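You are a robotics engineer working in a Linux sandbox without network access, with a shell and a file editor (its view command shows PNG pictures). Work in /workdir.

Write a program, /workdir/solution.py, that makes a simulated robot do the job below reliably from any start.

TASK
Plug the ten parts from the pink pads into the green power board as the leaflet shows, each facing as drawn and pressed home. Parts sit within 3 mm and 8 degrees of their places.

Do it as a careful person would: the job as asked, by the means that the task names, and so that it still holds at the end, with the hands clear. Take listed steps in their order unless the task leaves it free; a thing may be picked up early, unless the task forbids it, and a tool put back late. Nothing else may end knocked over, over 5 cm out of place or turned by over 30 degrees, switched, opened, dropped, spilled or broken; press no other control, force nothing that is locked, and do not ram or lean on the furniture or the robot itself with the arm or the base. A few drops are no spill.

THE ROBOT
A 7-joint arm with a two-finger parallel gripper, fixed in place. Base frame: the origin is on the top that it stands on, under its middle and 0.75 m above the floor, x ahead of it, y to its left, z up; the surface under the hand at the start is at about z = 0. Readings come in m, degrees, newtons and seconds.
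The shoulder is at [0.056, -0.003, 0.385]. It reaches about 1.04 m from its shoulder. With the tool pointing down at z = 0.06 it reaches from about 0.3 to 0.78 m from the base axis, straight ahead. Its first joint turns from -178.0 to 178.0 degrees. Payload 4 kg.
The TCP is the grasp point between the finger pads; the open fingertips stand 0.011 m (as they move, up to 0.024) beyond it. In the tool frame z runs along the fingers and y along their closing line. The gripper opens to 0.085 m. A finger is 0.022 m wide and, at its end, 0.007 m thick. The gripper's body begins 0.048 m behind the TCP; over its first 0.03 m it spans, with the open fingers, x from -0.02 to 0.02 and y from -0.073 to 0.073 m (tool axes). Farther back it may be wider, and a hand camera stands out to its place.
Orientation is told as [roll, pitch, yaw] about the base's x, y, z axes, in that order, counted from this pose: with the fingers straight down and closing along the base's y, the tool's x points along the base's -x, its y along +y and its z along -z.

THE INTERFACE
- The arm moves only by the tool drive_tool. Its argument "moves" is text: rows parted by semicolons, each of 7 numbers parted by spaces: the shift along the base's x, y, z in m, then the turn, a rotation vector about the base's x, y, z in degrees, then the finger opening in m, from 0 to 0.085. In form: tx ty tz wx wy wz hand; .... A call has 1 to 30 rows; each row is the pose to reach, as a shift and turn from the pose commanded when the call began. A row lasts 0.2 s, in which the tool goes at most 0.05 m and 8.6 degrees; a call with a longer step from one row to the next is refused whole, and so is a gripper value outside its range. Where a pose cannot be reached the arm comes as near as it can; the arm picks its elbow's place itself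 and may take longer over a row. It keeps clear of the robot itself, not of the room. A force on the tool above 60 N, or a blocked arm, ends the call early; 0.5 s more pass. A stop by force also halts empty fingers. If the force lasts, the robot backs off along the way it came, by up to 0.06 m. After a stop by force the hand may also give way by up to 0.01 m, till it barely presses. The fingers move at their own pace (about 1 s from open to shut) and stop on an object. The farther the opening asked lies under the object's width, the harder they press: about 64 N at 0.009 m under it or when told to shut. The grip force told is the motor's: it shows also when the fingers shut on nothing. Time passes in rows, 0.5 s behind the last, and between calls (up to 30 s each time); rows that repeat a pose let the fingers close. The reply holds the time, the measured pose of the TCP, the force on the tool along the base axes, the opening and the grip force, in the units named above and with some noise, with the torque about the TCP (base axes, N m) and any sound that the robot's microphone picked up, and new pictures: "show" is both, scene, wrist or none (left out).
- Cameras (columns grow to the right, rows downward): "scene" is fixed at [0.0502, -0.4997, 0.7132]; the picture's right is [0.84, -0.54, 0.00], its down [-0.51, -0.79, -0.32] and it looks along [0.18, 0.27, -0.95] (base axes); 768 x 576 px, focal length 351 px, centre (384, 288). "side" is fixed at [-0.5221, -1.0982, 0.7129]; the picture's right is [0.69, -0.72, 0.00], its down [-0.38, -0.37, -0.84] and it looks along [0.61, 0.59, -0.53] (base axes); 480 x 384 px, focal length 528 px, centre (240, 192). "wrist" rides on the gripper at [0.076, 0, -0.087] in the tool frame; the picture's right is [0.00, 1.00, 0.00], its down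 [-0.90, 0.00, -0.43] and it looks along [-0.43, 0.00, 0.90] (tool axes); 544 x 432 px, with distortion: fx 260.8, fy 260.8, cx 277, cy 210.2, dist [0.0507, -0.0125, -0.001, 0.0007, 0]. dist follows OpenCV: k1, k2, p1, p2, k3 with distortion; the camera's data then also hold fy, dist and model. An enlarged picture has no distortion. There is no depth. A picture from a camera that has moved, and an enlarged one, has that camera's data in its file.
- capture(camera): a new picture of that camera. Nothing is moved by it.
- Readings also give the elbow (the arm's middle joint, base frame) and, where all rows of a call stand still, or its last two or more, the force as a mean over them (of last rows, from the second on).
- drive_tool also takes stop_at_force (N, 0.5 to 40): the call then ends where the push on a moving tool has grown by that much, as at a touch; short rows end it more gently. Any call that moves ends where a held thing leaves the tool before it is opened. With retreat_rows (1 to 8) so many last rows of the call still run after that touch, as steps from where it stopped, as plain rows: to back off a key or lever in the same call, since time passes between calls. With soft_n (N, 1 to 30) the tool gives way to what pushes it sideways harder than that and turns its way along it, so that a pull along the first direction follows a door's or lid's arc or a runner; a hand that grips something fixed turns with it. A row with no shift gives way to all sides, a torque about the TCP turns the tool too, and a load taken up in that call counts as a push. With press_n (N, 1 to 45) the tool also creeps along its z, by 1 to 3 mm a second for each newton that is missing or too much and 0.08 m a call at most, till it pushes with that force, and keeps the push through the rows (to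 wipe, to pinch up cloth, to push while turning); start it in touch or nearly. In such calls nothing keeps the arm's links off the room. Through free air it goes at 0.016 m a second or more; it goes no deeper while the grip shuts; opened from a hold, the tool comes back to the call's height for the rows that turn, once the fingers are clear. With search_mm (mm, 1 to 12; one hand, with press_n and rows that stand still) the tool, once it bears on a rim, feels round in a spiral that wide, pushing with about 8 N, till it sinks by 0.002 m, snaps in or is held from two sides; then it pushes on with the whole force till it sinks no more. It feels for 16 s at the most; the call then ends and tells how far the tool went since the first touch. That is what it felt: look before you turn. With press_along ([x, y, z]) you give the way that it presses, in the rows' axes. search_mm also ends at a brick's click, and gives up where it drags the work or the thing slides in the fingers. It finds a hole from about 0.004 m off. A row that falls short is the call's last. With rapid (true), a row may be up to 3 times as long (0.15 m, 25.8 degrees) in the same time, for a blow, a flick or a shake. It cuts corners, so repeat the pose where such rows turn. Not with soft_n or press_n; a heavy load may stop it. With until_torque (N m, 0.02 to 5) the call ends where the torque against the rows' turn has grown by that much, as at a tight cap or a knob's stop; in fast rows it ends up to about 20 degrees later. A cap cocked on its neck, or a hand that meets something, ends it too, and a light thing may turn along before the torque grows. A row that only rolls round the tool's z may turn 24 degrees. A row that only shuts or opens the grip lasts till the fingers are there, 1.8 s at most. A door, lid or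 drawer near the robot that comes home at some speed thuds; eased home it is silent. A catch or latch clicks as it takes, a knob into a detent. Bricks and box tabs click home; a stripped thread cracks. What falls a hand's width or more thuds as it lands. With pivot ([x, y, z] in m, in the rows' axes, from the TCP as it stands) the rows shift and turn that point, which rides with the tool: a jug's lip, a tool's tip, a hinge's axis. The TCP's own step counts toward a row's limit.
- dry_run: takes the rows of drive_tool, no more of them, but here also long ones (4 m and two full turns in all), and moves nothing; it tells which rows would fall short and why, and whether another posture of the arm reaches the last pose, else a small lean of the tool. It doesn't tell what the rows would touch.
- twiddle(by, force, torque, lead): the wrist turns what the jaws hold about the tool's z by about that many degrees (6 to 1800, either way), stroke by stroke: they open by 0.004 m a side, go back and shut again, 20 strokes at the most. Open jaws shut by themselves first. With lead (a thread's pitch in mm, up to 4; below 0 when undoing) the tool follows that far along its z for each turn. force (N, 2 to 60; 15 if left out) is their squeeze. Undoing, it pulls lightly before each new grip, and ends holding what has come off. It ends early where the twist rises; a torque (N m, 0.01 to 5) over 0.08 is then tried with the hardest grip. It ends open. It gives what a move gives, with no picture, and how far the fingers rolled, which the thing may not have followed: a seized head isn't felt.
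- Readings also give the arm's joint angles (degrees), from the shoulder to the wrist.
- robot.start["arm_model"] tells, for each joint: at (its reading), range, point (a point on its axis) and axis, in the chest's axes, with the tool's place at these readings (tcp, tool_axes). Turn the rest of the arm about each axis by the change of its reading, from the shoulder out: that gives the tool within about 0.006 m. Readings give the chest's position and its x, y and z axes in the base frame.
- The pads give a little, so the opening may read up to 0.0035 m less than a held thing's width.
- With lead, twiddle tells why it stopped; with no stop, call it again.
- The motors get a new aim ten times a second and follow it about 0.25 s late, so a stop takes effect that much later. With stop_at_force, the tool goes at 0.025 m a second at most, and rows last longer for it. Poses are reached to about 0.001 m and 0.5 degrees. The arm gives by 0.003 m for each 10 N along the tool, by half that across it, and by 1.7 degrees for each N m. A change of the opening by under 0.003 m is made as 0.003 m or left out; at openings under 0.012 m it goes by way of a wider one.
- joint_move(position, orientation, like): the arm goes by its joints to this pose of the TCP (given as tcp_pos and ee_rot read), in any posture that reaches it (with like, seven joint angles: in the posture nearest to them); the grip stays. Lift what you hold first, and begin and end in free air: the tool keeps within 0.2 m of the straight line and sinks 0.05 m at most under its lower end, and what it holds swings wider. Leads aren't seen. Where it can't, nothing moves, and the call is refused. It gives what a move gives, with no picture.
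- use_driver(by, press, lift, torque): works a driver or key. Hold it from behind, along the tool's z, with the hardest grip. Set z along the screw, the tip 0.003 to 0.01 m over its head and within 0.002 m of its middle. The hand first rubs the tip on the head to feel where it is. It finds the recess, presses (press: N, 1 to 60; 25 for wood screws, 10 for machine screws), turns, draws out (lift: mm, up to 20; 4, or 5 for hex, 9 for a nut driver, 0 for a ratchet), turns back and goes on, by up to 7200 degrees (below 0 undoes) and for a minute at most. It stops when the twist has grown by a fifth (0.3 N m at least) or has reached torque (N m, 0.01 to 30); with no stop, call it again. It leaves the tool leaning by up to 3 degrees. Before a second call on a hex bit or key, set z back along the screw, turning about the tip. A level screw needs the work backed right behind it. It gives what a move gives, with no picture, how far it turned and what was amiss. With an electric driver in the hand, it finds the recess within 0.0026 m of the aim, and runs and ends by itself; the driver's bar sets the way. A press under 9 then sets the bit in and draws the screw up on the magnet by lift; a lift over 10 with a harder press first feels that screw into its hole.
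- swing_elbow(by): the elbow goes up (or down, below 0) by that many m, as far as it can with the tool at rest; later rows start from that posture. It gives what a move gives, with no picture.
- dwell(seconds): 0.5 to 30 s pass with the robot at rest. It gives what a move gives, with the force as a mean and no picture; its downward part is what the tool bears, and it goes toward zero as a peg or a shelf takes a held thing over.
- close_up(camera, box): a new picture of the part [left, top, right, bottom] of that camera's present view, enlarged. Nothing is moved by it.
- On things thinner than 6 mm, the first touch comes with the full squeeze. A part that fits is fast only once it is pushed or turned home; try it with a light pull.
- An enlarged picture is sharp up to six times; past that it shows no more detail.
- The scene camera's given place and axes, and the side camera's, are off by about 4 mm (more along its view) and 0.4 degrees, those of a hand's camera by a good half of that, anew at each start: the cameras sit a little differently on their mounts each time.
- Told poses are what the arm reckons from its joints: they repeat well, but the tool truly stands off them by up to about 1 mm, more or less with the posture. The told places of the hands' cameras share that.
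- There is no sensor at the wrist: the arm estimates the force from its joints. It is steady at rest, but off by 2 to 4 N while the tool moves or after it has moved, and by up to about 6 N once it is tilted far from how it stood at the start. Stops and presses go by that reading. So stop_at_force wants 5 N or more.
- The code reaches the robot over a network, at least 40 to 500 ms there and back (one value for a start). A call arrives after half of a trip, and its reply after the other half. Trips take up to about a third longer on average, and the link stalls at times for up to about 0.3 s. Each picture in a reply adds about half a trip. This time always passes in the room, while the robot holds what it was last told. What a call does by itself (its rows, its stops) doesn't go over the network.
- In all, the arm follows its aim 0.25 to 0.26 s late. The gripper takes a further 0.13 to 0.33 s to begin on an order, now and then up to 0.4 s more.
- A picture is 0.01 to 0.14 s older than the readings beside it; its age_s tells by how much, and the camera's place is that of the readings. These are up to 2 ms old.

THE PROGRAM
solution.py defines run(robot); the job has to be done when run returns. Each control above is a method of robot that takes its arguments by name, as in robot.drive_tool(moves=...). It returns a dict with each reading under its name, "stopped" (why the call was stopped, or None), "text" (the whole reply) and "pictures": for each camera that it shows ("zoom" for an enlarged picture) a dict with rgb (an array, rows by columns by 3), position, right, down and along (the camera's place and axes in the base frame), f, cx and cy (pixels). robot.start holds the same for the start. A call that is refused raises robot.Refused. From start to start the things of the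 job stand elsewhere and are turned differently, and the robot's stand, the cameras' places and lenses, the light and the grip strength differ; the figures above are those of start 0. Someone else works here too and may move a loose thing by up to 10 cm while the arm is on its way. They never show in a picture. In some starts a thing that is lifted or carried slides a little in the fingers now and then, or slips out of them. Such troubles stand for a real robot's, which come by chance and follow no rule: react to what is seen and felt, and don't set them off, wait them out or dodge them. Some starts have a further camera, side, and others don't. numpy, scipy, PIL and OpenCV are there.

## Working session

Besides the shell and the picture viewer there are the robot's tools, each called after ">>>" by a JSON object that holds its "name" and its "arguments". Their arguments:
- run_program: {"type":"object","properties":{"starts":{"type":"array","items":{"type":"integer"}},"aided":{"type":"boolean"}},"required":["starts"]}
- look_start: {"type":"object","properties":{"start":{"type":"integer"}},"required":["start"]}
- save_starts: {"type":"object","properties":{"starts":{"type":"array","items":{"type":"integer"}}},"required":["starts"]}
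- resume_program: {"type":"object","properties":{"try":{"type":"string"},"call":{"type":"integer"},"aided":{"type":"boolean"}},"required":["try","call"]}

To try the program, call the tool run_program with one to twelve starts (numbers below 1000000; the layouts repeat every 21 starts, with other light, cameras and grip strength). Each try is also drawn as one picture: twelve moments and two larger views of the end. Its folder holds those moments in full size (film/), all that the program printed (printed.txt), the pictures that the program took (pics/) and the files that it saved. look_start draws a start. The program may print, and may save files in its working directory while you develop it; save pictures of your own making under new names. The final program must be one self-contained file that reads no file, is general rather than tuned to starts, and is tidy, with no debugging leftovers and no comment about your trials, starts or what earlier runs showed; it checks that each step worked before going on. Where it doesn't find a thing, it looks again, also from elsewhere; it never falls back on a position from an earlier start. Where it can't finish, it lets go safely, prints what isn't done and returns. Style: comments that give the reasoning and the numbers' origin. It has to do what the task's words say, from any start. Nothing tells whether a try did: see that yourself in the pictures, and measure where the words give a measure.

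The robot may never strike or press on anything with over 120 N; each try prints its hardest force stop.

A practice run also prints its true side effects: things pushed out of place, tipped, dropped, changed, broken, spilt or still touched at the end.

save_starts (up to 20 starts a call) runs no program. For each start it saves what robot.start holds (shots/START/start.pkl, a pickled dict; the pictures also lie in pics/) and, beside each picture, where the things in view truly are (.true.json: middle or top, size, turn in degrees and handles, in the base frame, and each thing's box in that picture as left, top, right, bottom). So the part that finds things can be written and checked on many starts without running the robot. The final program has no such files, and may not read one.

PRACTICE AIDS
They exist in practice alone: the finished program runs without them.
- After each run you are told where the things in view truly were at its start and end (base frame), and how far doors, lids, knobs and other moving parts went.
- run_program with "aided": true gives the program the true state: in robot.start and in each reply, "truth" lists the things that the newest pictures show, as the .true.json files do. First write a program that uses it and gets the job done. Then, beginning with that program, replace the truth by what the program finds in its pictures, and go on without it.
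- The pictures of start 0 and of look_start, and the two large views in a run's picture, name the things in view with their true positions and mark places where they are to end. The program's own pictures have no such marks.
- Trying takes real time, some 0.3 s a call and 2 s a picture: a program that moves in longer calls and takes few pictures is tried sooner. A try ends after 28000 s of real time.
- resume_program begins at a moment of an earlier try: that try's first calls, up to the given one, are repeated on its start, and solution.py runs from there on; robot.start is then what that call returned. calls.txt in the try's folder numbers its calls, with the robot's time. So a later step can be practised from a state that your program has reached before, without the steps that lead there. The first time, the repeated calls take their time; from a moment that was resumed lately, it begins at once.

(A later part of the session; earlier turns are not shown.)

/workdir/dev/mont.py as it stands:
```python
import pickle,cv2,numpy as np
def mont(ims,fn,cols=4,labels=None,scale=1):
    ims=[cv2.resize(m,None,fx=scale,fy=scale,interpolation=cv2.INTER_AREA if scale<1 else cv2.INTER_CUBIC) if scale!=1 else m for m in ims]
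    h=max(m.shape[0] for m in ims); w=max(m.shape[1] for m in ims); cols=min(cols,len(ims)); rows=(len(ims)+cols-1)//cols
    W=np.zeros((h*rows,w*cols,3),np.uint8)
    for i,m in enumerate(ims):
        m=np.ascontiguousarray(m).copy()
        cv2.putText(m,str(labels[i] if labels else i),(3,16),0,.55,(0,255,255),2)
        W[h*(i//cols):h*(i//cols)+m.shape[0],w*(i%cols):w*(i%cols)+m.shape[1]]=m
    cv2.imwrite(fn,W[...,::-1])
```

View /workdir/pics/m1.png

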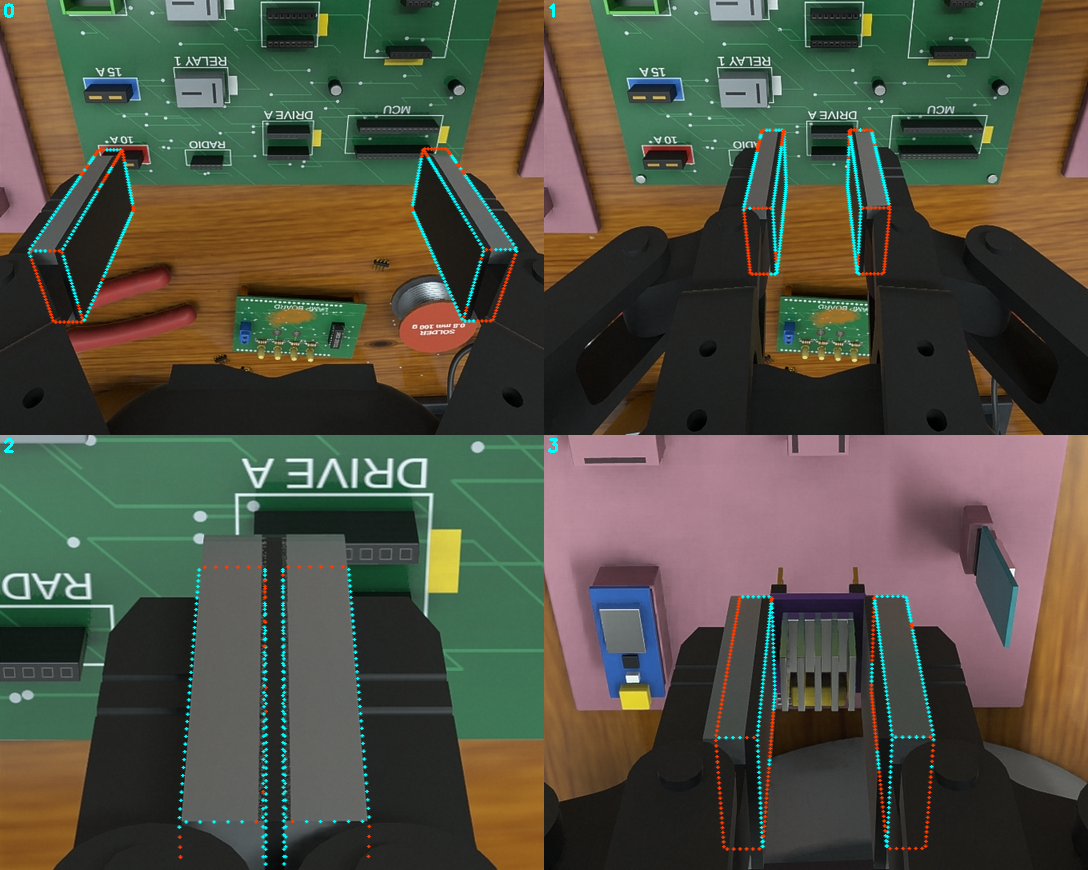

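```bash
cd /workdir; ls; ls src dev runs; cat src/a_geom.py
```

```text
dev
pics
runs
shots
solution.py
src
start0
tab.py
dev:
base.py
calb.py
calb2.py
calf.py
calp.py
ex1.py
ex2.py
ex3.py
exh.py
kin.py
lib.py
mont.py
parts0.py
t1.py
t2.py

runs:
002_start1
004_start7
005_start0
006_start0

src:
a_geom.py
b_shape.py
import itertools

import cv2
import numpy as np
from scipy.optimize import least_squares
from scipy.spatial.transform import Rotation

# ----------------------------------------------------------------------------
# Poses: 4 x 4 matrices, in mm
# ----------------------------------------------------------------------------

EX, EY, EZ = np.eye(3)


def pose(R=np.eye(3), p=(0, 0, 0)):
    T = np.eye(4)
    T[:3, :3], T[:3, 3] = R, p
    return T


def shift(p):
    return pose(p=p)


def unit(v):
    return v / np.maximum(np.linalg.norm(v, axis=-1, keepdims=True), 1e-9)


def turn(axis, degrees):
    return Rotation.from_rotvec(unit(np.asarray(axis, float)) * np.radians(degrees)).as_matrix()


def rotvec(R):
    return Rotation.from_matrix(R).as_rotvec()


def angle(R):
    return np.degrees(np.arccos(np.clip((np.trace(R[:3, :3]) - 1) / 2, -1, 1)))


def inv(T):
    return pose(T[:3, :3].T, -T[:3, :3].T @ T[:3, 3])


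def carry(T, points):
    return np.asarray(points, float) @ T[:3, :3].T + T[:3, 3]


def nudged(T, step):
    """T shifted by step[:3] and turned about its own origin by step[3:] (radians, outer axes)."""
    return pose(Rotation.from_rotvec(step[3:]).as_matrix() @ T[:3, :3], T[:3, 3] + step[:3])


def difference(T, T0):
    """The step that nudges T0 to T."""
    return np.r_[T[:3, 3] - T0[:3, 3], rotvec(T[:3, :3] @ T0[:3, :3].T)]


def heading(v):
    return np.degrees(np.arctan2(v[1], v[0]))


def squared_up(R):
    return Rotation.from_matrix(R).as_matrix()
```

```bash
cd /workdir; cat src/b_shape.py; cat dev/lib.py
```

```text
# ----------------------------------------------------------------------------
# Shapes made of coloured boxes, and fitting their edges to pictures
# ----------------------------------------------------------------------------

def box(x, y, z, colour, radius=0.0):
    """A box from its three spans; a span of no length makes it a print on a face."""
    return np.array([x[0], y[0], z[0]], float), np.array([x[1], y[1], z[1]], float), colour, radius


def span(middle, length):
    return middle - length / 2, middle + length / 2


def entry(lo, hi, origin, rays):
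    """For each ray and box, how many ray lengths from the origin it enters (inf: never)."""
    scale = (1 / np.where(np.abs(rays) < 1e-9, 1e-9, rays)).astype(np.float32)
    near, far = np.float32(0), np.float32(np.inf)
    for k in range(3):
        a = np.float32(lo[:, k] - origin[k]) * scale[..., k, None]
        b = np.float32(hi[:, k] - origin[k]) * scale[..., k, None]
        near, far = np.maximum(near, np.minimum(a, b)), np.minimum(far, np.maximum(a, b))
    return np.where(near <= far, near, np.inf)


class Shape:
    def __init__(self, boxes, pitch=1.0):
        self.boxes = boxes
        self.lo, self.hi = (np.array([b[i] for b in boxes]) for i in (0, 1))
        self.solid = (self.hi - self.lo).min(1) > 0
        self.size = self.hi.max(0) - self.lo.min(0)
        self.middle = (self.hi.max(0) + self.lo.min(0)) / 2
        self.corners = np.array([c for lo, hi in zip(self.lo[self.solid], self.hi[self.solid])
                                 for c in itertools.product(*zip(lo, hi))])
        rows = []
        for index, (lo, hi, _, radius) in enumerate(boxes):
            for k, i, j in ((0, 1, 2), (1, 2, 0), (2, 0, 1)):
                count = int((hi[k] - lo[k]) / pitch + 0.27)
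                sides = [(-1, 1) if hi[a] > lo[a] else (0,) for a in (i, j)]
                for si, sj in itertools.product(*sides):
                    n1, n2 = np.eye(3)[i] * si, np.eye(3)[j] * sj
                    core = (lo + hi) / 2 + (n1 + n2) * ((hi - lo) / 2 - radius)
                    for t in (np.arange(count) + 0.5) / max(count, 1) - 0.5:
                        rows.append(np.r_[core + np.eye(3)[k] * t * (hi[k] - lo[k] - 2 * radius),
                                          np.eye(3)[k], n1, n2, radius, index])
        rows = np.array(rows)
        self.core, self.way, self.n1, self.n2 = (rows[:, a:a + 3] for a in (0, 3, 6, 9))
        self.radius, self.owner = rows[:, 12:13], rows[:, 13].astype(int)
        # Prints are known to be lighter (+1) or darker (-1) than what surrounds them.
        light = np.array([1 if b[2] in ("white", "yellow") else -1 for b in boxes])
        self.tone = (light * ~self.solid)[self.owner]

    def hides(self, eye, points, owner=None):
        """Which points lie behind one of the boxes (other than their own) for that eye."""
        rays = points - eye
        first = entry(self.lo[self.solid] + 0.03, self.hi[self.solid] - 0.03, eye, rays)
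        if owner is not None:
            first[owner[:, None] == np.flatnonzero(self.solid)] = np.inf
        return first.min(1) < 1 - 0.05 / np.linalg.norm(rays, axis=1)

    def edges(self, eye):
        """Points on all edges as they appear from the eye, and which of them show."""
        sight = eye - self.core
        f1, f2 = (sight * self.n1).sum(1) > 0, (sight * self.n2).sum(1) > 0
        # A rounded edge appears at its crest between two seen faces, else where the sight grazes it.
        crest = unit(self.n1 + self.n2)
        graze = unit(np.cross(self.way, sight))
        graze *= np.sign((graze * crest).sum(1, keepdims=True))
        points = self.core + self.radius * np.where((f1 & f2)[:, None], crest, graze)
        shown = f1 | f2 | ~self.solid[self.owner]
        shown[shown] = ~self.hides(eye, points[shown], self.owner[shown])
        return points, shown


class View:
    """One picture, undistorted, with its camera's pose T (right, down, along)."""

    def __init__(self, picture, mount=np.eye(4)):
        self.rgb, self.f = np.ascontiguousarray(picture["rgb"], np.uint8), picture["f"]
        self.centre = np.array([picture["cx"], picture["cy"]]) - 0.5
        if picture.get("dist") is not None:
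            K = np.array([[self.f, 0, self.centre[0]], [0, self.f, self.centre[1]], [0, 0, 1]])
            self.rgb = cv2.undistort(self.rgb, K, np.array(picture["dist"], float))
        axes = np.array([picture[k] for k in ("right", "down", "along")], float).T
        self.told = pose(squared_up(axes), 1000 * np.array(picture["position"], float))
        self.T = self.told @ mount
        self.size = np.array(self.rgb.shape[1::-1])
        # Colour gradients as a tensor, relative to the brightness so that shaded edges count too.
        soft = cv2.GaussianBlur(self.rgb.astype(np.float32), (0, 0), 1.0)
        level = cv2.GaussianBlur(soft.mean(2), (0, 0), 2.0)[..., None] + 40
        gx, gy = (cv2.Sobel(soft, cv2.CV_32F, a, 1 - a, scale=1 / 8) / level for a in (1, 0))
        self.tensor = np.dstack([(gx * gx).sum(2), (gx * gy).sum(2), (gy * gy).sum(2)])
        self.slope = np.dstack([gx.sum(2), gy.sum(2)])

    def project(self, points):
        c = carry(inv(self.T), points)
        return self.f * c[..., :2] / np.maximum(c[..., 2:], 1) + self.centre

    def rays(self, pixels):
        flat = (np.asarray(pixels, float) - self.centre) / self.f
        return np.concatenate([flat, np.ones_like(flat[..., :1])], -1) @ self.T[:3, :3].T

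    def on_level(self, pixels, z):
        rays = self.rays(pixels)
        return self.T[:3, 3] + rays * (z - self.T[2, 3]) / np.minimum(rays[..., 2:], -1e-3)

    def inside(self, pixels, border=0):
        return ((pixels >= border) & (pixels <= self.size - 1 - border)).all(-1)


def sample(image, pixels):
    return cv2.remap(image, np.float32(pixels), None, cv2.INTER_LINEAR)


class Matches:
    """For each visible edge point of a shape, the picture's four best edges along its normal."""

    def __init__(self, shape, T, view, reach, others=()):
        eye = view.T[:3, 3]
        points, shown = shape.edges(carry(inv(T), eye))
        world = carry(T, points)
        shown &= view.inside(view.project(world), 4)
        for other, where in others:
            back = inv(where)
            shown[shown] = ~other.hides(carry(back, eye), carry(back, world[shown]))
        self.view, self.index = view, np.flatnonzero(shown)
        self.points, world = points[shown], world[shown]
        self.pixels = view.project(world)
        self.grain = np.maximum(carry(inv(view.T), world)[:, 2], 1) / view.f  # mm per pixel
        along = view.project(world + shape.way[shown] @ T[:3, :3].T) - self.pixels
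        # Foreshortened edges crowd their points; weigh them by their length in the picture.
        self.length = np.minimum(np.linalg.norm(along, axis=1) * self.grain, 1)
        along = unit(along)
        self.normal = along[:, ::-1] * [1, -1]
        self.offset = self.strength = np.zeros((0, 4))
        if not len(world):
            return
        most = int(np.clip(reach / np.median(self.grain), 4, 40))
        steps = np.arange(-most - 1, most + 2)
        line = self.pixels[:, None] + steps[:, None] * self.normal[:, None]
        J = sum(sample(view.tensor, line + s * along[:, None]) for s in (-2, 0, 2)) / 3
        nx, ny = self.normal[:, :1], self.normal[:, 1:]
        across = J[..., 0] * nx * nx + 2 * J[..., 1] * nx * ny + J[..., 2] * ny * ny
        # Edges that run more than about 25 degrees off the expected way cancel out here.
        value = np.sqrt(np.maximum(across - 4 * (J[..., 0] + J[..., 2] - across), 0))
        outward = view.project(world + 0.1 * (shape.n1 + shape.n2)[shown] @ T[:3, :3].T) - self.pixels
        rise = self.normal * (-shape.tone[shown] * (outward * self.normal).sum(1))[:, None]
        value *= (sample(view.slope, line) * rise[:, None]).sum(2) >= 0
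        a, b, c = value[:, :-2], value[:, 1:-1], value[:, 2:]
        peak = np.where((b > a) & (b >= c), b, 0)
        place = steps[1:-1] + np.clip((c - a) / (2 * np.maximum(2 * b - a - c, 1e-9)), -0.5, 0.5)
        strength = peak ** 2 / (peak ** 2 + 0.025 ** 2)  # camera grain stays under 0.01
        best = np.argsort(-strength * (1 - 0.5 * np.abs(place) / most), axis=1)[:, :4]
        self.offset = np.take_along_axis(place, best, 1)
        self.strength = np.take_along_axis(strength, best, 1)

    def gaps(self, T, blur):
        """Gap (mm) from each point to its likely edge, its weight, and how well an edge is met."""
        moved = ((self.view.project(carry(T, self.points)) - self.pixels) * self.normal).sum(1)
        gap = (self.offset - moved[:, None]) * self.grain[:, None]
        blur = np.maximum(blur, 0.8 * self.grain)[:, None]
        near = self.strength * np.exp(-0.5 * (gap / blur) ** 2)
        total = near.sum(1)
        return ((near * gap).sum(1) / (total + 1e-9), self.length * total / (total + 0.25),
                near.max(1, initial=0))

    def slopes(self, T):
        """How each point moves along its normal (mm) as T is nudged."""
        arm = self.points @ T[:3, :3].T
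        c = carry(inv(self.view.T), arm + T[:3, 3])
        pull = np.c_[self.normal, -(self.normal * c[:, :2]).sum(1) / c[:, 2]] @ self.view.T[:3, :3].T
        return np.c_[pull, np.cross(arm, pull)]


def fit(shape, T, views, reaches=(2.5, 1.2, 0.6), prior=None, others=()):
    """Pull a shape's pose onto the edges in the views, searching within each reach (mm) in turn.

    prior is a pose and its 6 x 6 inverse covariance. Returns the pose, the share of the visible
    edges that were met, and the inverse covariance that the pictures alone give.
    """
    damping = np.diag([0.3] * 3 + [30] * 3)
    for reach in reaches:
        found = [Matches(shape, T, view, reach, others) for view in views]
        for blur in reach * np.array([0.5, 0.4, 0.3, 0.25, 0.2]):
            H, g = np.zeros((6, 6)), np.zeros(6)
            for m in found:
                gap, weight, _ = m.gaps(T, blur)
                J = m.slopes(T)
                # Neighbouring points err alike, so each counts as if it were good to 0.3 mm only.
                H += J.T * weight @ J / 0.3 ** 2
                g += J.T @ (weight * gap) / 0.3 ** 2
            held, pull = (0, 0) if prior is None else (prior[1], prior[1] @ difference(prior[0], T))
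            T = nudged(T, np.linalg.solve(H + held + damping, g + pull))
    met = sum((m.gaps(T, 0.2)[2] * m.length).sum() for m in found)
    return T, met / (sum(m.length.sum() for m in found) + 5), H


import pickle,glob,json,sys,os,time
for _f in sorted(glob.glob('/workdir/src/[a-y]_*.py')): exec(compile(open(_f).read(),_f,'exec'))
exec(open('/workdir/dev/mont.py').read())
np.set_printoptions(precision=2,suppress=True,linewidth=170)
def draw(view,shape,T,others=(),img=None,blur=.2):
    im=view.rgb.copy() if img is None else img
    m=Matches(shape,T,view,.6,others)
    if not len(m.points): return im
    g,w,met=m.gaps(T,blur)
    for p,k in zip(m.pixels,met):
        cv2.circle(im,(int(p[0]*16+.5),int(p[1]*16+.5)),18,(0,255,255) if k>.4 else (255,60,0),-1,cv2.LINE_AA,4)
    return im
def crop(im,view,T,shape,half=170):
    c=view.project(carry(T,shape.middle)).astype(int); im=cv2.copyMakeBorder(im,600,600,600,600,0); c=np.clip(c,-300,800)+600
    return im[c[1]-half:c[1]+half,c[0]-half:c[0]+half]
def calibrate(make,P,groups,free,reaches=(1.5,1,.6,.5,.4),pri=.02,verbose=True,pitch=1.):
    """groups: list of dict(T=object pose, views=[View], others=..). Each view gets own small pose offset."""
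    P=dict(P)
    for reach in reaches:
        S=Shape(make(P),pitch); dS=[]
        for k in free:
            for e in (1e-3,-1e-3):
                Q=dict(P); Q[k]+=e; s=Shape(make(Q),pitch)
                if len(s.core)==len(S.core): break
            dS.append((s,e))
        n=len(free); nv=sum(len(g['views']) for g in groups); N=n+6*len(groups)+6*nv
        ms=[];iv=0
        for gi,g in enumerate(groups):
            g.setdefault('d',[np.zeros(6) for v in g['views']])
            for vi,v in enumerate(g['views']):
                T=nudged(g['T'],g['d'][vi]); m=Matches(S,T,v,reach,g.get('others',lambda v:())(v)); eye=carry(inv(T),v.T[:3,3])
                D=np.stack([(s.edges(eye)[0][m.index]-m.points)/e for s,e in dS],2) if n else np.zeros((len(m.points),3,0))
                ms.append((gi,vi,iv,m,D)); iv+=1
        for blur in reach*np.array([.5,.4,.3,.25,.2]):
            H=np.eye(N)*1e-3; b=np.zeros(N); H[:n,:n]+=np.eye(n)*pri*100
            for gi,vi,iv,m,D in ms:
                g=groups[gi]; T=nudged(g['T'],g['d'][vi])
                i1=n+6*gi; i2=n+6*len(groups)+6*iv
                W=1/np.array(g.get('sd',[.4]*3+[.002]*3))**2
                H[i2:i2+6,i2:i2+6]+=np.diag(W); b[i2:i2+6]-=W*g['d'][vi]
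                if not len(m.points): continue
                gap,w,_=m.gaps(T,blur); J=m.slopes(T); Jp=np.einsum('ni,nik->nk',J[:,:3]@T[:3,:3],D)
                idx=np.r_[np.arange(n),i1+np.arange(6),i2+np.arange(6)]; JJ=np.c_[Jp,J,J]
                H[np.ix_(idx,idx)]+=JJ.T*w@JJ/.04; b[idx]+=JJ.T@(w*gap)/.04
            x=np.linalg.solve(H,b)
            for i,k in enumerate(free): P[k]+=x[i]
            for gi,g in enumerate(groups): g['T']=nudged(g['T'],x[n+6*gi:n+6*gi+6])
            for gi,vi,iv,m,D in ms:
                groups[gi]['d'][vi]=groups[gi]['d'][vi]+x[n+6*len(groups)+6*iv:][:6]; m.points=m.points+D@x[:n]
    sd=np.sqrt(np.diag(np.linalg.inv(H)))[:n]
    if verbose: print(' '.join('%s=%.2f(%d)'%(k,P[k],s*100) for k,s in zip(free,sd)))
    return P
```

```bash
cd /workdir; cat dev/base.py dev/kin.py dev/exh.py; cat dev/parts0.py
```

```text
import numpy as np, cv2, pickle, json
from scipy.spatial.transform import Rotation as Rot
R0=np.diag([-1.,1.,-1.])
def rpy2R(e): return Rot.from_euler('xyz',e,degrees=True).as_matrix()@R0
def Rz(d): return Rot.from_euler('z',d,degrees=True).as_matrix()
def Rax(ax,d): return Rot.from_rotvec(np.asarray(ax,float)/np.linalg.norm(ax)*np.radians(d)).as_matrix()
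class Arm:
    def __init__(s,robot):
        s.r=robot; s.last=robot.start
        s.p=np.array(s.last['tcp_pos']); s.R=rpy2R(s.last['ee_rot']); s.g=min(.085,s.last['finger_gap'])
        s.n=0
    def rows(s,p,R,g,step=.045,ang=8.0,hold=0):
        d=np.asarray(p)-s.p; w=Rot.from_matrix(R@s.R.T).as_rotvec(degrees=True)
        n=max(1,int(np.ceil(max(np.linalg.norm(d)/step,np.linalg.norm(w)/ang))))
        rows=[np.r_[d*(i+1)/n,w*(i+1)/n,g] for i in range(n)]
        rows+= [rows[-1]]*hold
        return rows
    def go(s,p=None,R=None,g=None,step=.045,ang=8.0,hold=1,**kw):
        p=s.p if p is None else np.array(p,float); R=s.R if R is None else R; g=s.g if g is None else g
        rows=s.rows(p,R,g,step,ang,hold)
        while rows:
            rr=rows[:30]; rows=rows[30:]
            txt='; '.join(' '.join('%.5f'%v for v in r) for r in rr)
            s.last=s.r.drive_tool(moves=txt,**kw)
            s.p=s.p+rr[-1][:3]; s.R=Rot.from_rotvec(rr[-1][3:6],degrees=True).as_matrix()@s.R; s.g=g
            if s.last['stopped']:
                print('STOP',s.last['stopped']); s.p=np.array(s.last['tcp_pos']); s.R=rpy2R(s.last['ee_rot']); break
            if rows: rows=s.rows(p,R,g,step,ang,hold)
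        return s.last
    def save(s,name,rep):
        pickle.dump(rep,open(name+'.pkl','wb'))
class Kin:
    def __init__(s,start):
        m=start['arm_model']; C=np.array(start['chest axes']).T; c=np.array(start['chest position'])
        s.at=np.radians(m['at']); s.lim=np.radians(m['range'])
        s.pt=np.array(m['point'])@C.T+c; s.ax=np.array(m['axis'])@C.T; s.ax/=np.linalg.norm(s.ax,axis=1)[:,None]
        s.T0=np.eye(4); s.T0[:3,3]=C@m['tcp']+c; s.T0[:3,:3]=Rot.from_matrix(C@np.array(m['tool_axes']).T).as_matrix()
        T,P,A=s.fk(np.zeros(7)); s.Z=(T,P,A)
        s.S=np.r_[P[0,:2],P[1,2]]; s.L1=P[3,2]-P[1,2]; s.L2=P[5,2]-P[3,2]; s.L3=T[2,3]-P[5,2]; s.C=T[:3,:3]
    def fk(s,q):
        R=np.eye(3); t=np.zeros(3); P=[];A=[]
        Rs=Rot.from_rotvec(s.ax*(q-s.at)[:,None]).as_matrix()
        for i in range(7):
            P.append(R@s.pt[i]+t); A.append(R@s.ax[i])
            t=t+R@(s.pt[i]-Rs[i]@s.pt[i]); R=R@Rs[i]
        T=np.eye(4); T[:3,:3]=R@s.T0[:3,:3]; T[:3,3]=R@s.T0[:3,3]+t
        return T,np.array(P),np.array(A)
    def polish(s,q,p,R):
        for _ in range(6):
            T,P,A=s.fk(q); e=np.r_[p-T[:3,3],Rot.from_matrix(R@T[:3,:3].T).as_rotvec()]
            if np.abs(e).max()<1e-4: return q
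            J=np.c_[np.cross(A,T[:3,3]-P),A].T
            q=q+J.T@np.linalg.solve(J@J.T+1e-6*np.eye(6),e)
        return q if np.abs(e).max()<2e-3 else None
    def cands(s,p,R):
        W=p-R[:,2]*s.L3; v=W-s.S; d=np.linalg.norm(v); u=v/d
        c4=(d*d-s.L1**2-s.L2**2)/(2*s.L1*s.L2)
        if abs(c4)>1: return np.zeros((0,7)),np.zeros(0)
        q4=np.arccos(c4); a=(d*d+s.L1**2-s.L2**2)/(2*d); h=np.sqrt(s.L1**2-a*a)
        e1=np.array([0,0,1.])-u*u[2]; e1/=np.linalg.norm(e1); e2=np.cross(u,e1)
        psi=np.radians(np.arange(-70,71,5.))
        E=u*a+h*(np.cos(psi)[:,None]*e1+np.sin(psi)[:,None]*e2)
        z3=E/s.L1; z4=(v-E)/s.L2; y=np.cross(z3,z4); y/=np.linalg.norm(y,axis=1)[:,None]
        R3=np.stack([np.cross(y,z3),y,z3],2); R4=np.stack([np.cross(y,z4),y,z4],2)
        def zyz(M):
            a=np.stack([np.arctan2(M[:,1,2],M[:,0,2]),np.arccos(np.clip(M[:,2,2],-1,1)),np.arctan2(M[:,2,1],-M[:,2,0])],1)
            return a,a*[1,-1,1]+[np.pi,0,np.pi]
        out=[]
        for a in zyz(R3):
            for b in zyz(R4.transpose(0,2,1)@R@s.C.T):
                out.append(np.c_[a[:,0],a[:,1],-a[:,2],np.full(len(psi),q4),-b[:,0],b[:,1],-b[:,2]])
        q=np.concatenate(out); q=(q+np.pi)%(2*np.pi)-np.pi
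        return q,np.tile(psi,4)
    def ik(s,p,R,near=None):
        q,psi=s.cands(np.asarray(p,float),R)
        if not len(q): return None
        m=np.degrees(np.minimum(q-s.lim[:,0],s.lim[:,1]-q))
        need=np.array([10,8,10,2,10,4,10])
        ok=(m>need).all(1)
        if not ok.any(): return None
        cost=psi**2+(np.maximum(0,1-m/30)**2).sum(1)+(q[:,1]<0)*2+(q[:,5]<0)*.3
        if near is not None: cost=cost+.02*((q-near)**2).sum(1)
        i=np.argmin(np.where(ok,cost,1e9))
        return s.polish(q[i],np.asarray(p,float),R)
def R2rpy(R): return Rot.from_matrix(R@R0).as_euler('xyz',degrees=True)
CAMP=np.array([.076,0,-.087]); CAMR=np.array([[0,1,0],[-.9026,0,-.4305],[-.4305,0,.9026]]).T
def jmove(a,K,p,R):
    q=K.ik(p,R,np.radians(a.last['joint angles']))
    if q is None: print('no ik',p); return None
    try: r=a.r.joint_move(position=[float(x) for x in p],orientation=[float(x) for x in R2rpy(R)],like=[float(x) for x in np.degrees(q)])
    except a.r.Refused as e: print('refused',e,np.degrees(q).round()); return None
    a.last=r; a.p=np.array(p,float); a.R=R
    print('jm',np.degrees(q).round(),np.round(r['joint angles']),np.round((np.array(r['tcp_pos'])-p)*1e3,1),Rot.from_matrix(rpy2R(r['ee_rot'])@R.T).as_rotvec(degrees=True).round(2),r['time'],r['stopped'])
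    return r
def view_pose(X,az,el,dist,off=0):
    # camera looks at X from azimuth az (where the camera stands), elevation el; off: angle of target above the optical axis
    d=-np.array([np.cos(np.radians(el))*np.cos(np.radians(az)),np.cos(np.radians(el))*np.sin(np.radians(az)),np.sin(np.radians(el))])
    pitch=(90-el)-25.5+off
    R=Rz(az+180)@Rax([0,1,0],-pitch)@R0
    return np.asarray(X)-d*dist-R@CAMP,R
def zoom_at(a,X,k):
    r=a.last; R=rpy2R(r['ee_rot']); c=np.array(r['tcp_pos'])+R@CAMP; v=(R@CAMR).T@(np.asarray(X)-c)
    u=277+260.8*v[0]/v[2]; w=210+260.8*v[1]/v[2]
    bw,bh=544/k,432/k
    l=min(max(u-bw/2,0),544-bw); t=min(max(w-bh/2,0),432-bh)
    return a.r.close_up(camera='wrist',box=[l,t,l+bw,t+bh])
def st(a,tag=''):
    r=a.last
    print(tag,'err',np.round((np.array(r['tcp_pos'])-a.p)*1e3,1),Rot.from_matrix(rpy2R(r['ee_rot'])@a.R.T).as_rotvec(degrees=True).round(1),'z %.1f'%(r['tcp_pos'][2]*1e3),'F',r['force'],'gap',r['finger_gap'],r['gripper_force'],'t',r['time'],r['stopped'] or '', extra(r))
def extra(r):
    skip=('time','tcp_pos','ee_rot','force:','wrist_torque','finger_gap','gripper_force','joint angles','elbow','chest','joints allow')
    return ' | '.join(l for l in r['text'].split('\n') if not l.startswith(skip))
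LOG=[]
def keep(a,tag,r,cam='zoom'):
    LOG.append(dict(tag=tag,z=r['pictures'][cam],tcp=a.last['tcp_pos'],rot=a.last['ee_rot'],gap=a.last['finger_gap'],q=a.last['joint angles']))
    pickle.dump(LOG,open('log.pkl','wb'))
def fixed_zoom(a,cam,X,k,tag):
    z=a.r.start['pictures'][cam]; v=np.array([z['right'],z['down'],z['along']])@(np.asarray(X)-z['position']); H,W=z['rgb'].shape[:2]
    u=z['cx']+z['f']*v[0]/v[2]; w=z['cy']+z['f']*v[1]/v[2]; bw,bh=W/k,H/k
    l=min(max(u-bw/2,0),W-bw); t=min(max(w-bh/2,0),H-bh)
    keep(a,tag,a.r.close_up(camera=cam,box=[l,t,l+bw,t+bh]))
def hand(a,tag,k=3.5):
    keep(a,tag,zoom_at(a,a.p+a.R@[0,0,.022],k))
def pins(n,y,P,z0=-6): return [box(span((i-(n-1)/2)*2.54,.64),span(y,.64),(z0,0),'metal') for i in range(n)]
def strip(n,y,P): return [box(span(0,n*2.54+P.get('se',0)),span(y,P.get('sw',2.5)),(0,P['sh']),'black',.1)]+pins(n,y,P)
PP={}
PP['controller']=dict(sh=2.5,t=1.6,x0=-22,x1=22,w=18,ux0=-24,ux1=-16,uw=8,uh=4,mx0=1,mx1=17,mw=13,mh=3,cx=-5,cw=5,ch=1,bx=-11.5,bl=3,bw=4,bh=2)
def controller(P):
    z=P['sh']+P['t']
    return strip(15,7.62,P)+strip(15,-7.62,P)+[box((P['x0'],P['x1']),span(0,P['w']),(P['sh'],z),'blue',.2),box((P['ux0'],P['ux1']),span(0,P['uw']),(z,z+P['uh']),'yellow',.6),box((P['mx0'],P['mx1']),span(0,P['mw']),(z,z+P['mh']),'metal',.2),box(span(P['cx'],P['cw']),span(0,P['cw']),(z,z+P['ch']),'black',.1),box(span(P['bx'],P['bl']),span(0,P['bw']),(z,z+P['bh']),'white',.1)]
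PP['display']=dict(sh=2.5,t=1.6,l=34,w=28,sl=31,y0=-12,y1=9,h=3.5,yl=18,yy0=9.7,yy1=13,yh=1.5)
def display(P):
    z=P['sh']+P['t']
    return strip(7,11.5,P)+strip(4,-11.5,P)+[box(span(0,P['l']),span(0,P['w']),(P['sh'],z),'white',.2),box(span(0,P['sl']),(P['y0'],P['y1']),(z,z+P['h']),'black',.3),box(span(0,P['yl']),(P['yy0'],P['yy1']),(z,z+P['yh']),'yellow',.2)]
PP['driver']=dict(sh=2.5,t=1.6,l=20.4,w=15.5,hx0=-3.5,hx1=7.5,hp=2.5,ht=1,hh=11,hb=2,yx0=-9.5,yx1=-5,yw=9,yh=4)
def driver(P):
    z=P['sh']+P['t']
    return strip(8,6.35,P)+strip(8,-6.35,P)+[box(span(0,P['l']),span(0,P['w']),(P['sh'],z),'purple',.2),box((P['yx0'],P['yx1']),span(0,P['yw']),(z,z+P['yh']),'yellow',.4)]+[box((P['hx0'],P['hx1']),span(i*P['hp'],P['ht']),(z,z+P['hh']),'metal') for i in range(-2,3)]
PP['radio']=dict(sh=2.5,l=20,y0=.4,y1=2,z0=2.5,z1=32.5,ml=15,my=-2.5,mz0=5,mz1=20)
def radio(P):
    return strip(6,0,P)+[box(span(0,P['l']),(P['y0'],P['y1']),(P['z0'],P['z1']),'teal',.2),box(span(0,P['ml']),(P['my'],P['y0']),(P['mz0'],P['mz1']),'metal',.2)]
PP['relay']=dict(l=22,w=15,h=23.5,x0=-11.2,x1=-7.5,ww=15.4,z0=16,z1=24,px=-6,pw=11,b1x=-7,b1l=9.5,bt=.8,b2x=3.5,b2l=8.5,bz=-8)
def relay(P):
    return [box(span(0,P['l']),span(0,P['w']),(0,P['h']),'black',.7),box((P['x0'],P['x1']),span(0,P['ww']),(P['z0'],P['z1']),'white',.3),box((P['x1'],P['px']),span(0,P['pw']),(P['h'],)*2,'white'),box(span(P['b1x'],P['bt']),span(0,P['b1l']),(P['bz'],0),'metal'),box(span(P['b2x'],P['b2l']),span(0,P['bt']),(P['bz'],0),'metal')]
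PP['fuse']=dict(l=18.2,w=4.2,h=10,cl=19,cw=5,ch=12.5,bx=4.6,bl=5.2,bt=.7,bz=-6.3)
def fuse(P):
    return [box(span(0,P['l']),span(0,P['w']),(0,P['h']),'blue',.4),box(span(0,P['cl']),span(0,P['cw']),(P['h'],P['ch']),'blue',.4)]+[box(span(s*P['bx'],P['bl']),span(0,P['bt']),(P['bz'],0),'metal') for s in(1,-1)]
PP['plug']=dict(l=21,y0=-6.5,y1=6.5,h=14.5,nl=19,nw=6,nz=-7.5)
def plug(P):
    return [box(span(0,P['l']),(P['y0'],P['y1']),(0,P['h']),'green',.6),box(span(0,P['nl']),span(0,P['nw']),(P['nz'],0),'green',.3)]
MK=dict(controller=controller,display=display,driver=driver,radio=radio,relay=relay,fuse=fuse,plug=plug)
def search(S,V,c,Rs,jit=1.5,n=6,seed=0):
    rng=np.random.default_rng(seed); out=[]
    for R in Rs:
        for i in range(n):
            T=pose(R,np.array(c)-R@S.middle+(rng.normal(size=3)*jit if i else 0)); T,q,H=fit(S,T,V,(4,2.5,1.2,.6)); out.append((q,T))
    out.sort(key=lambda a:-a[0]); return out[0]
```

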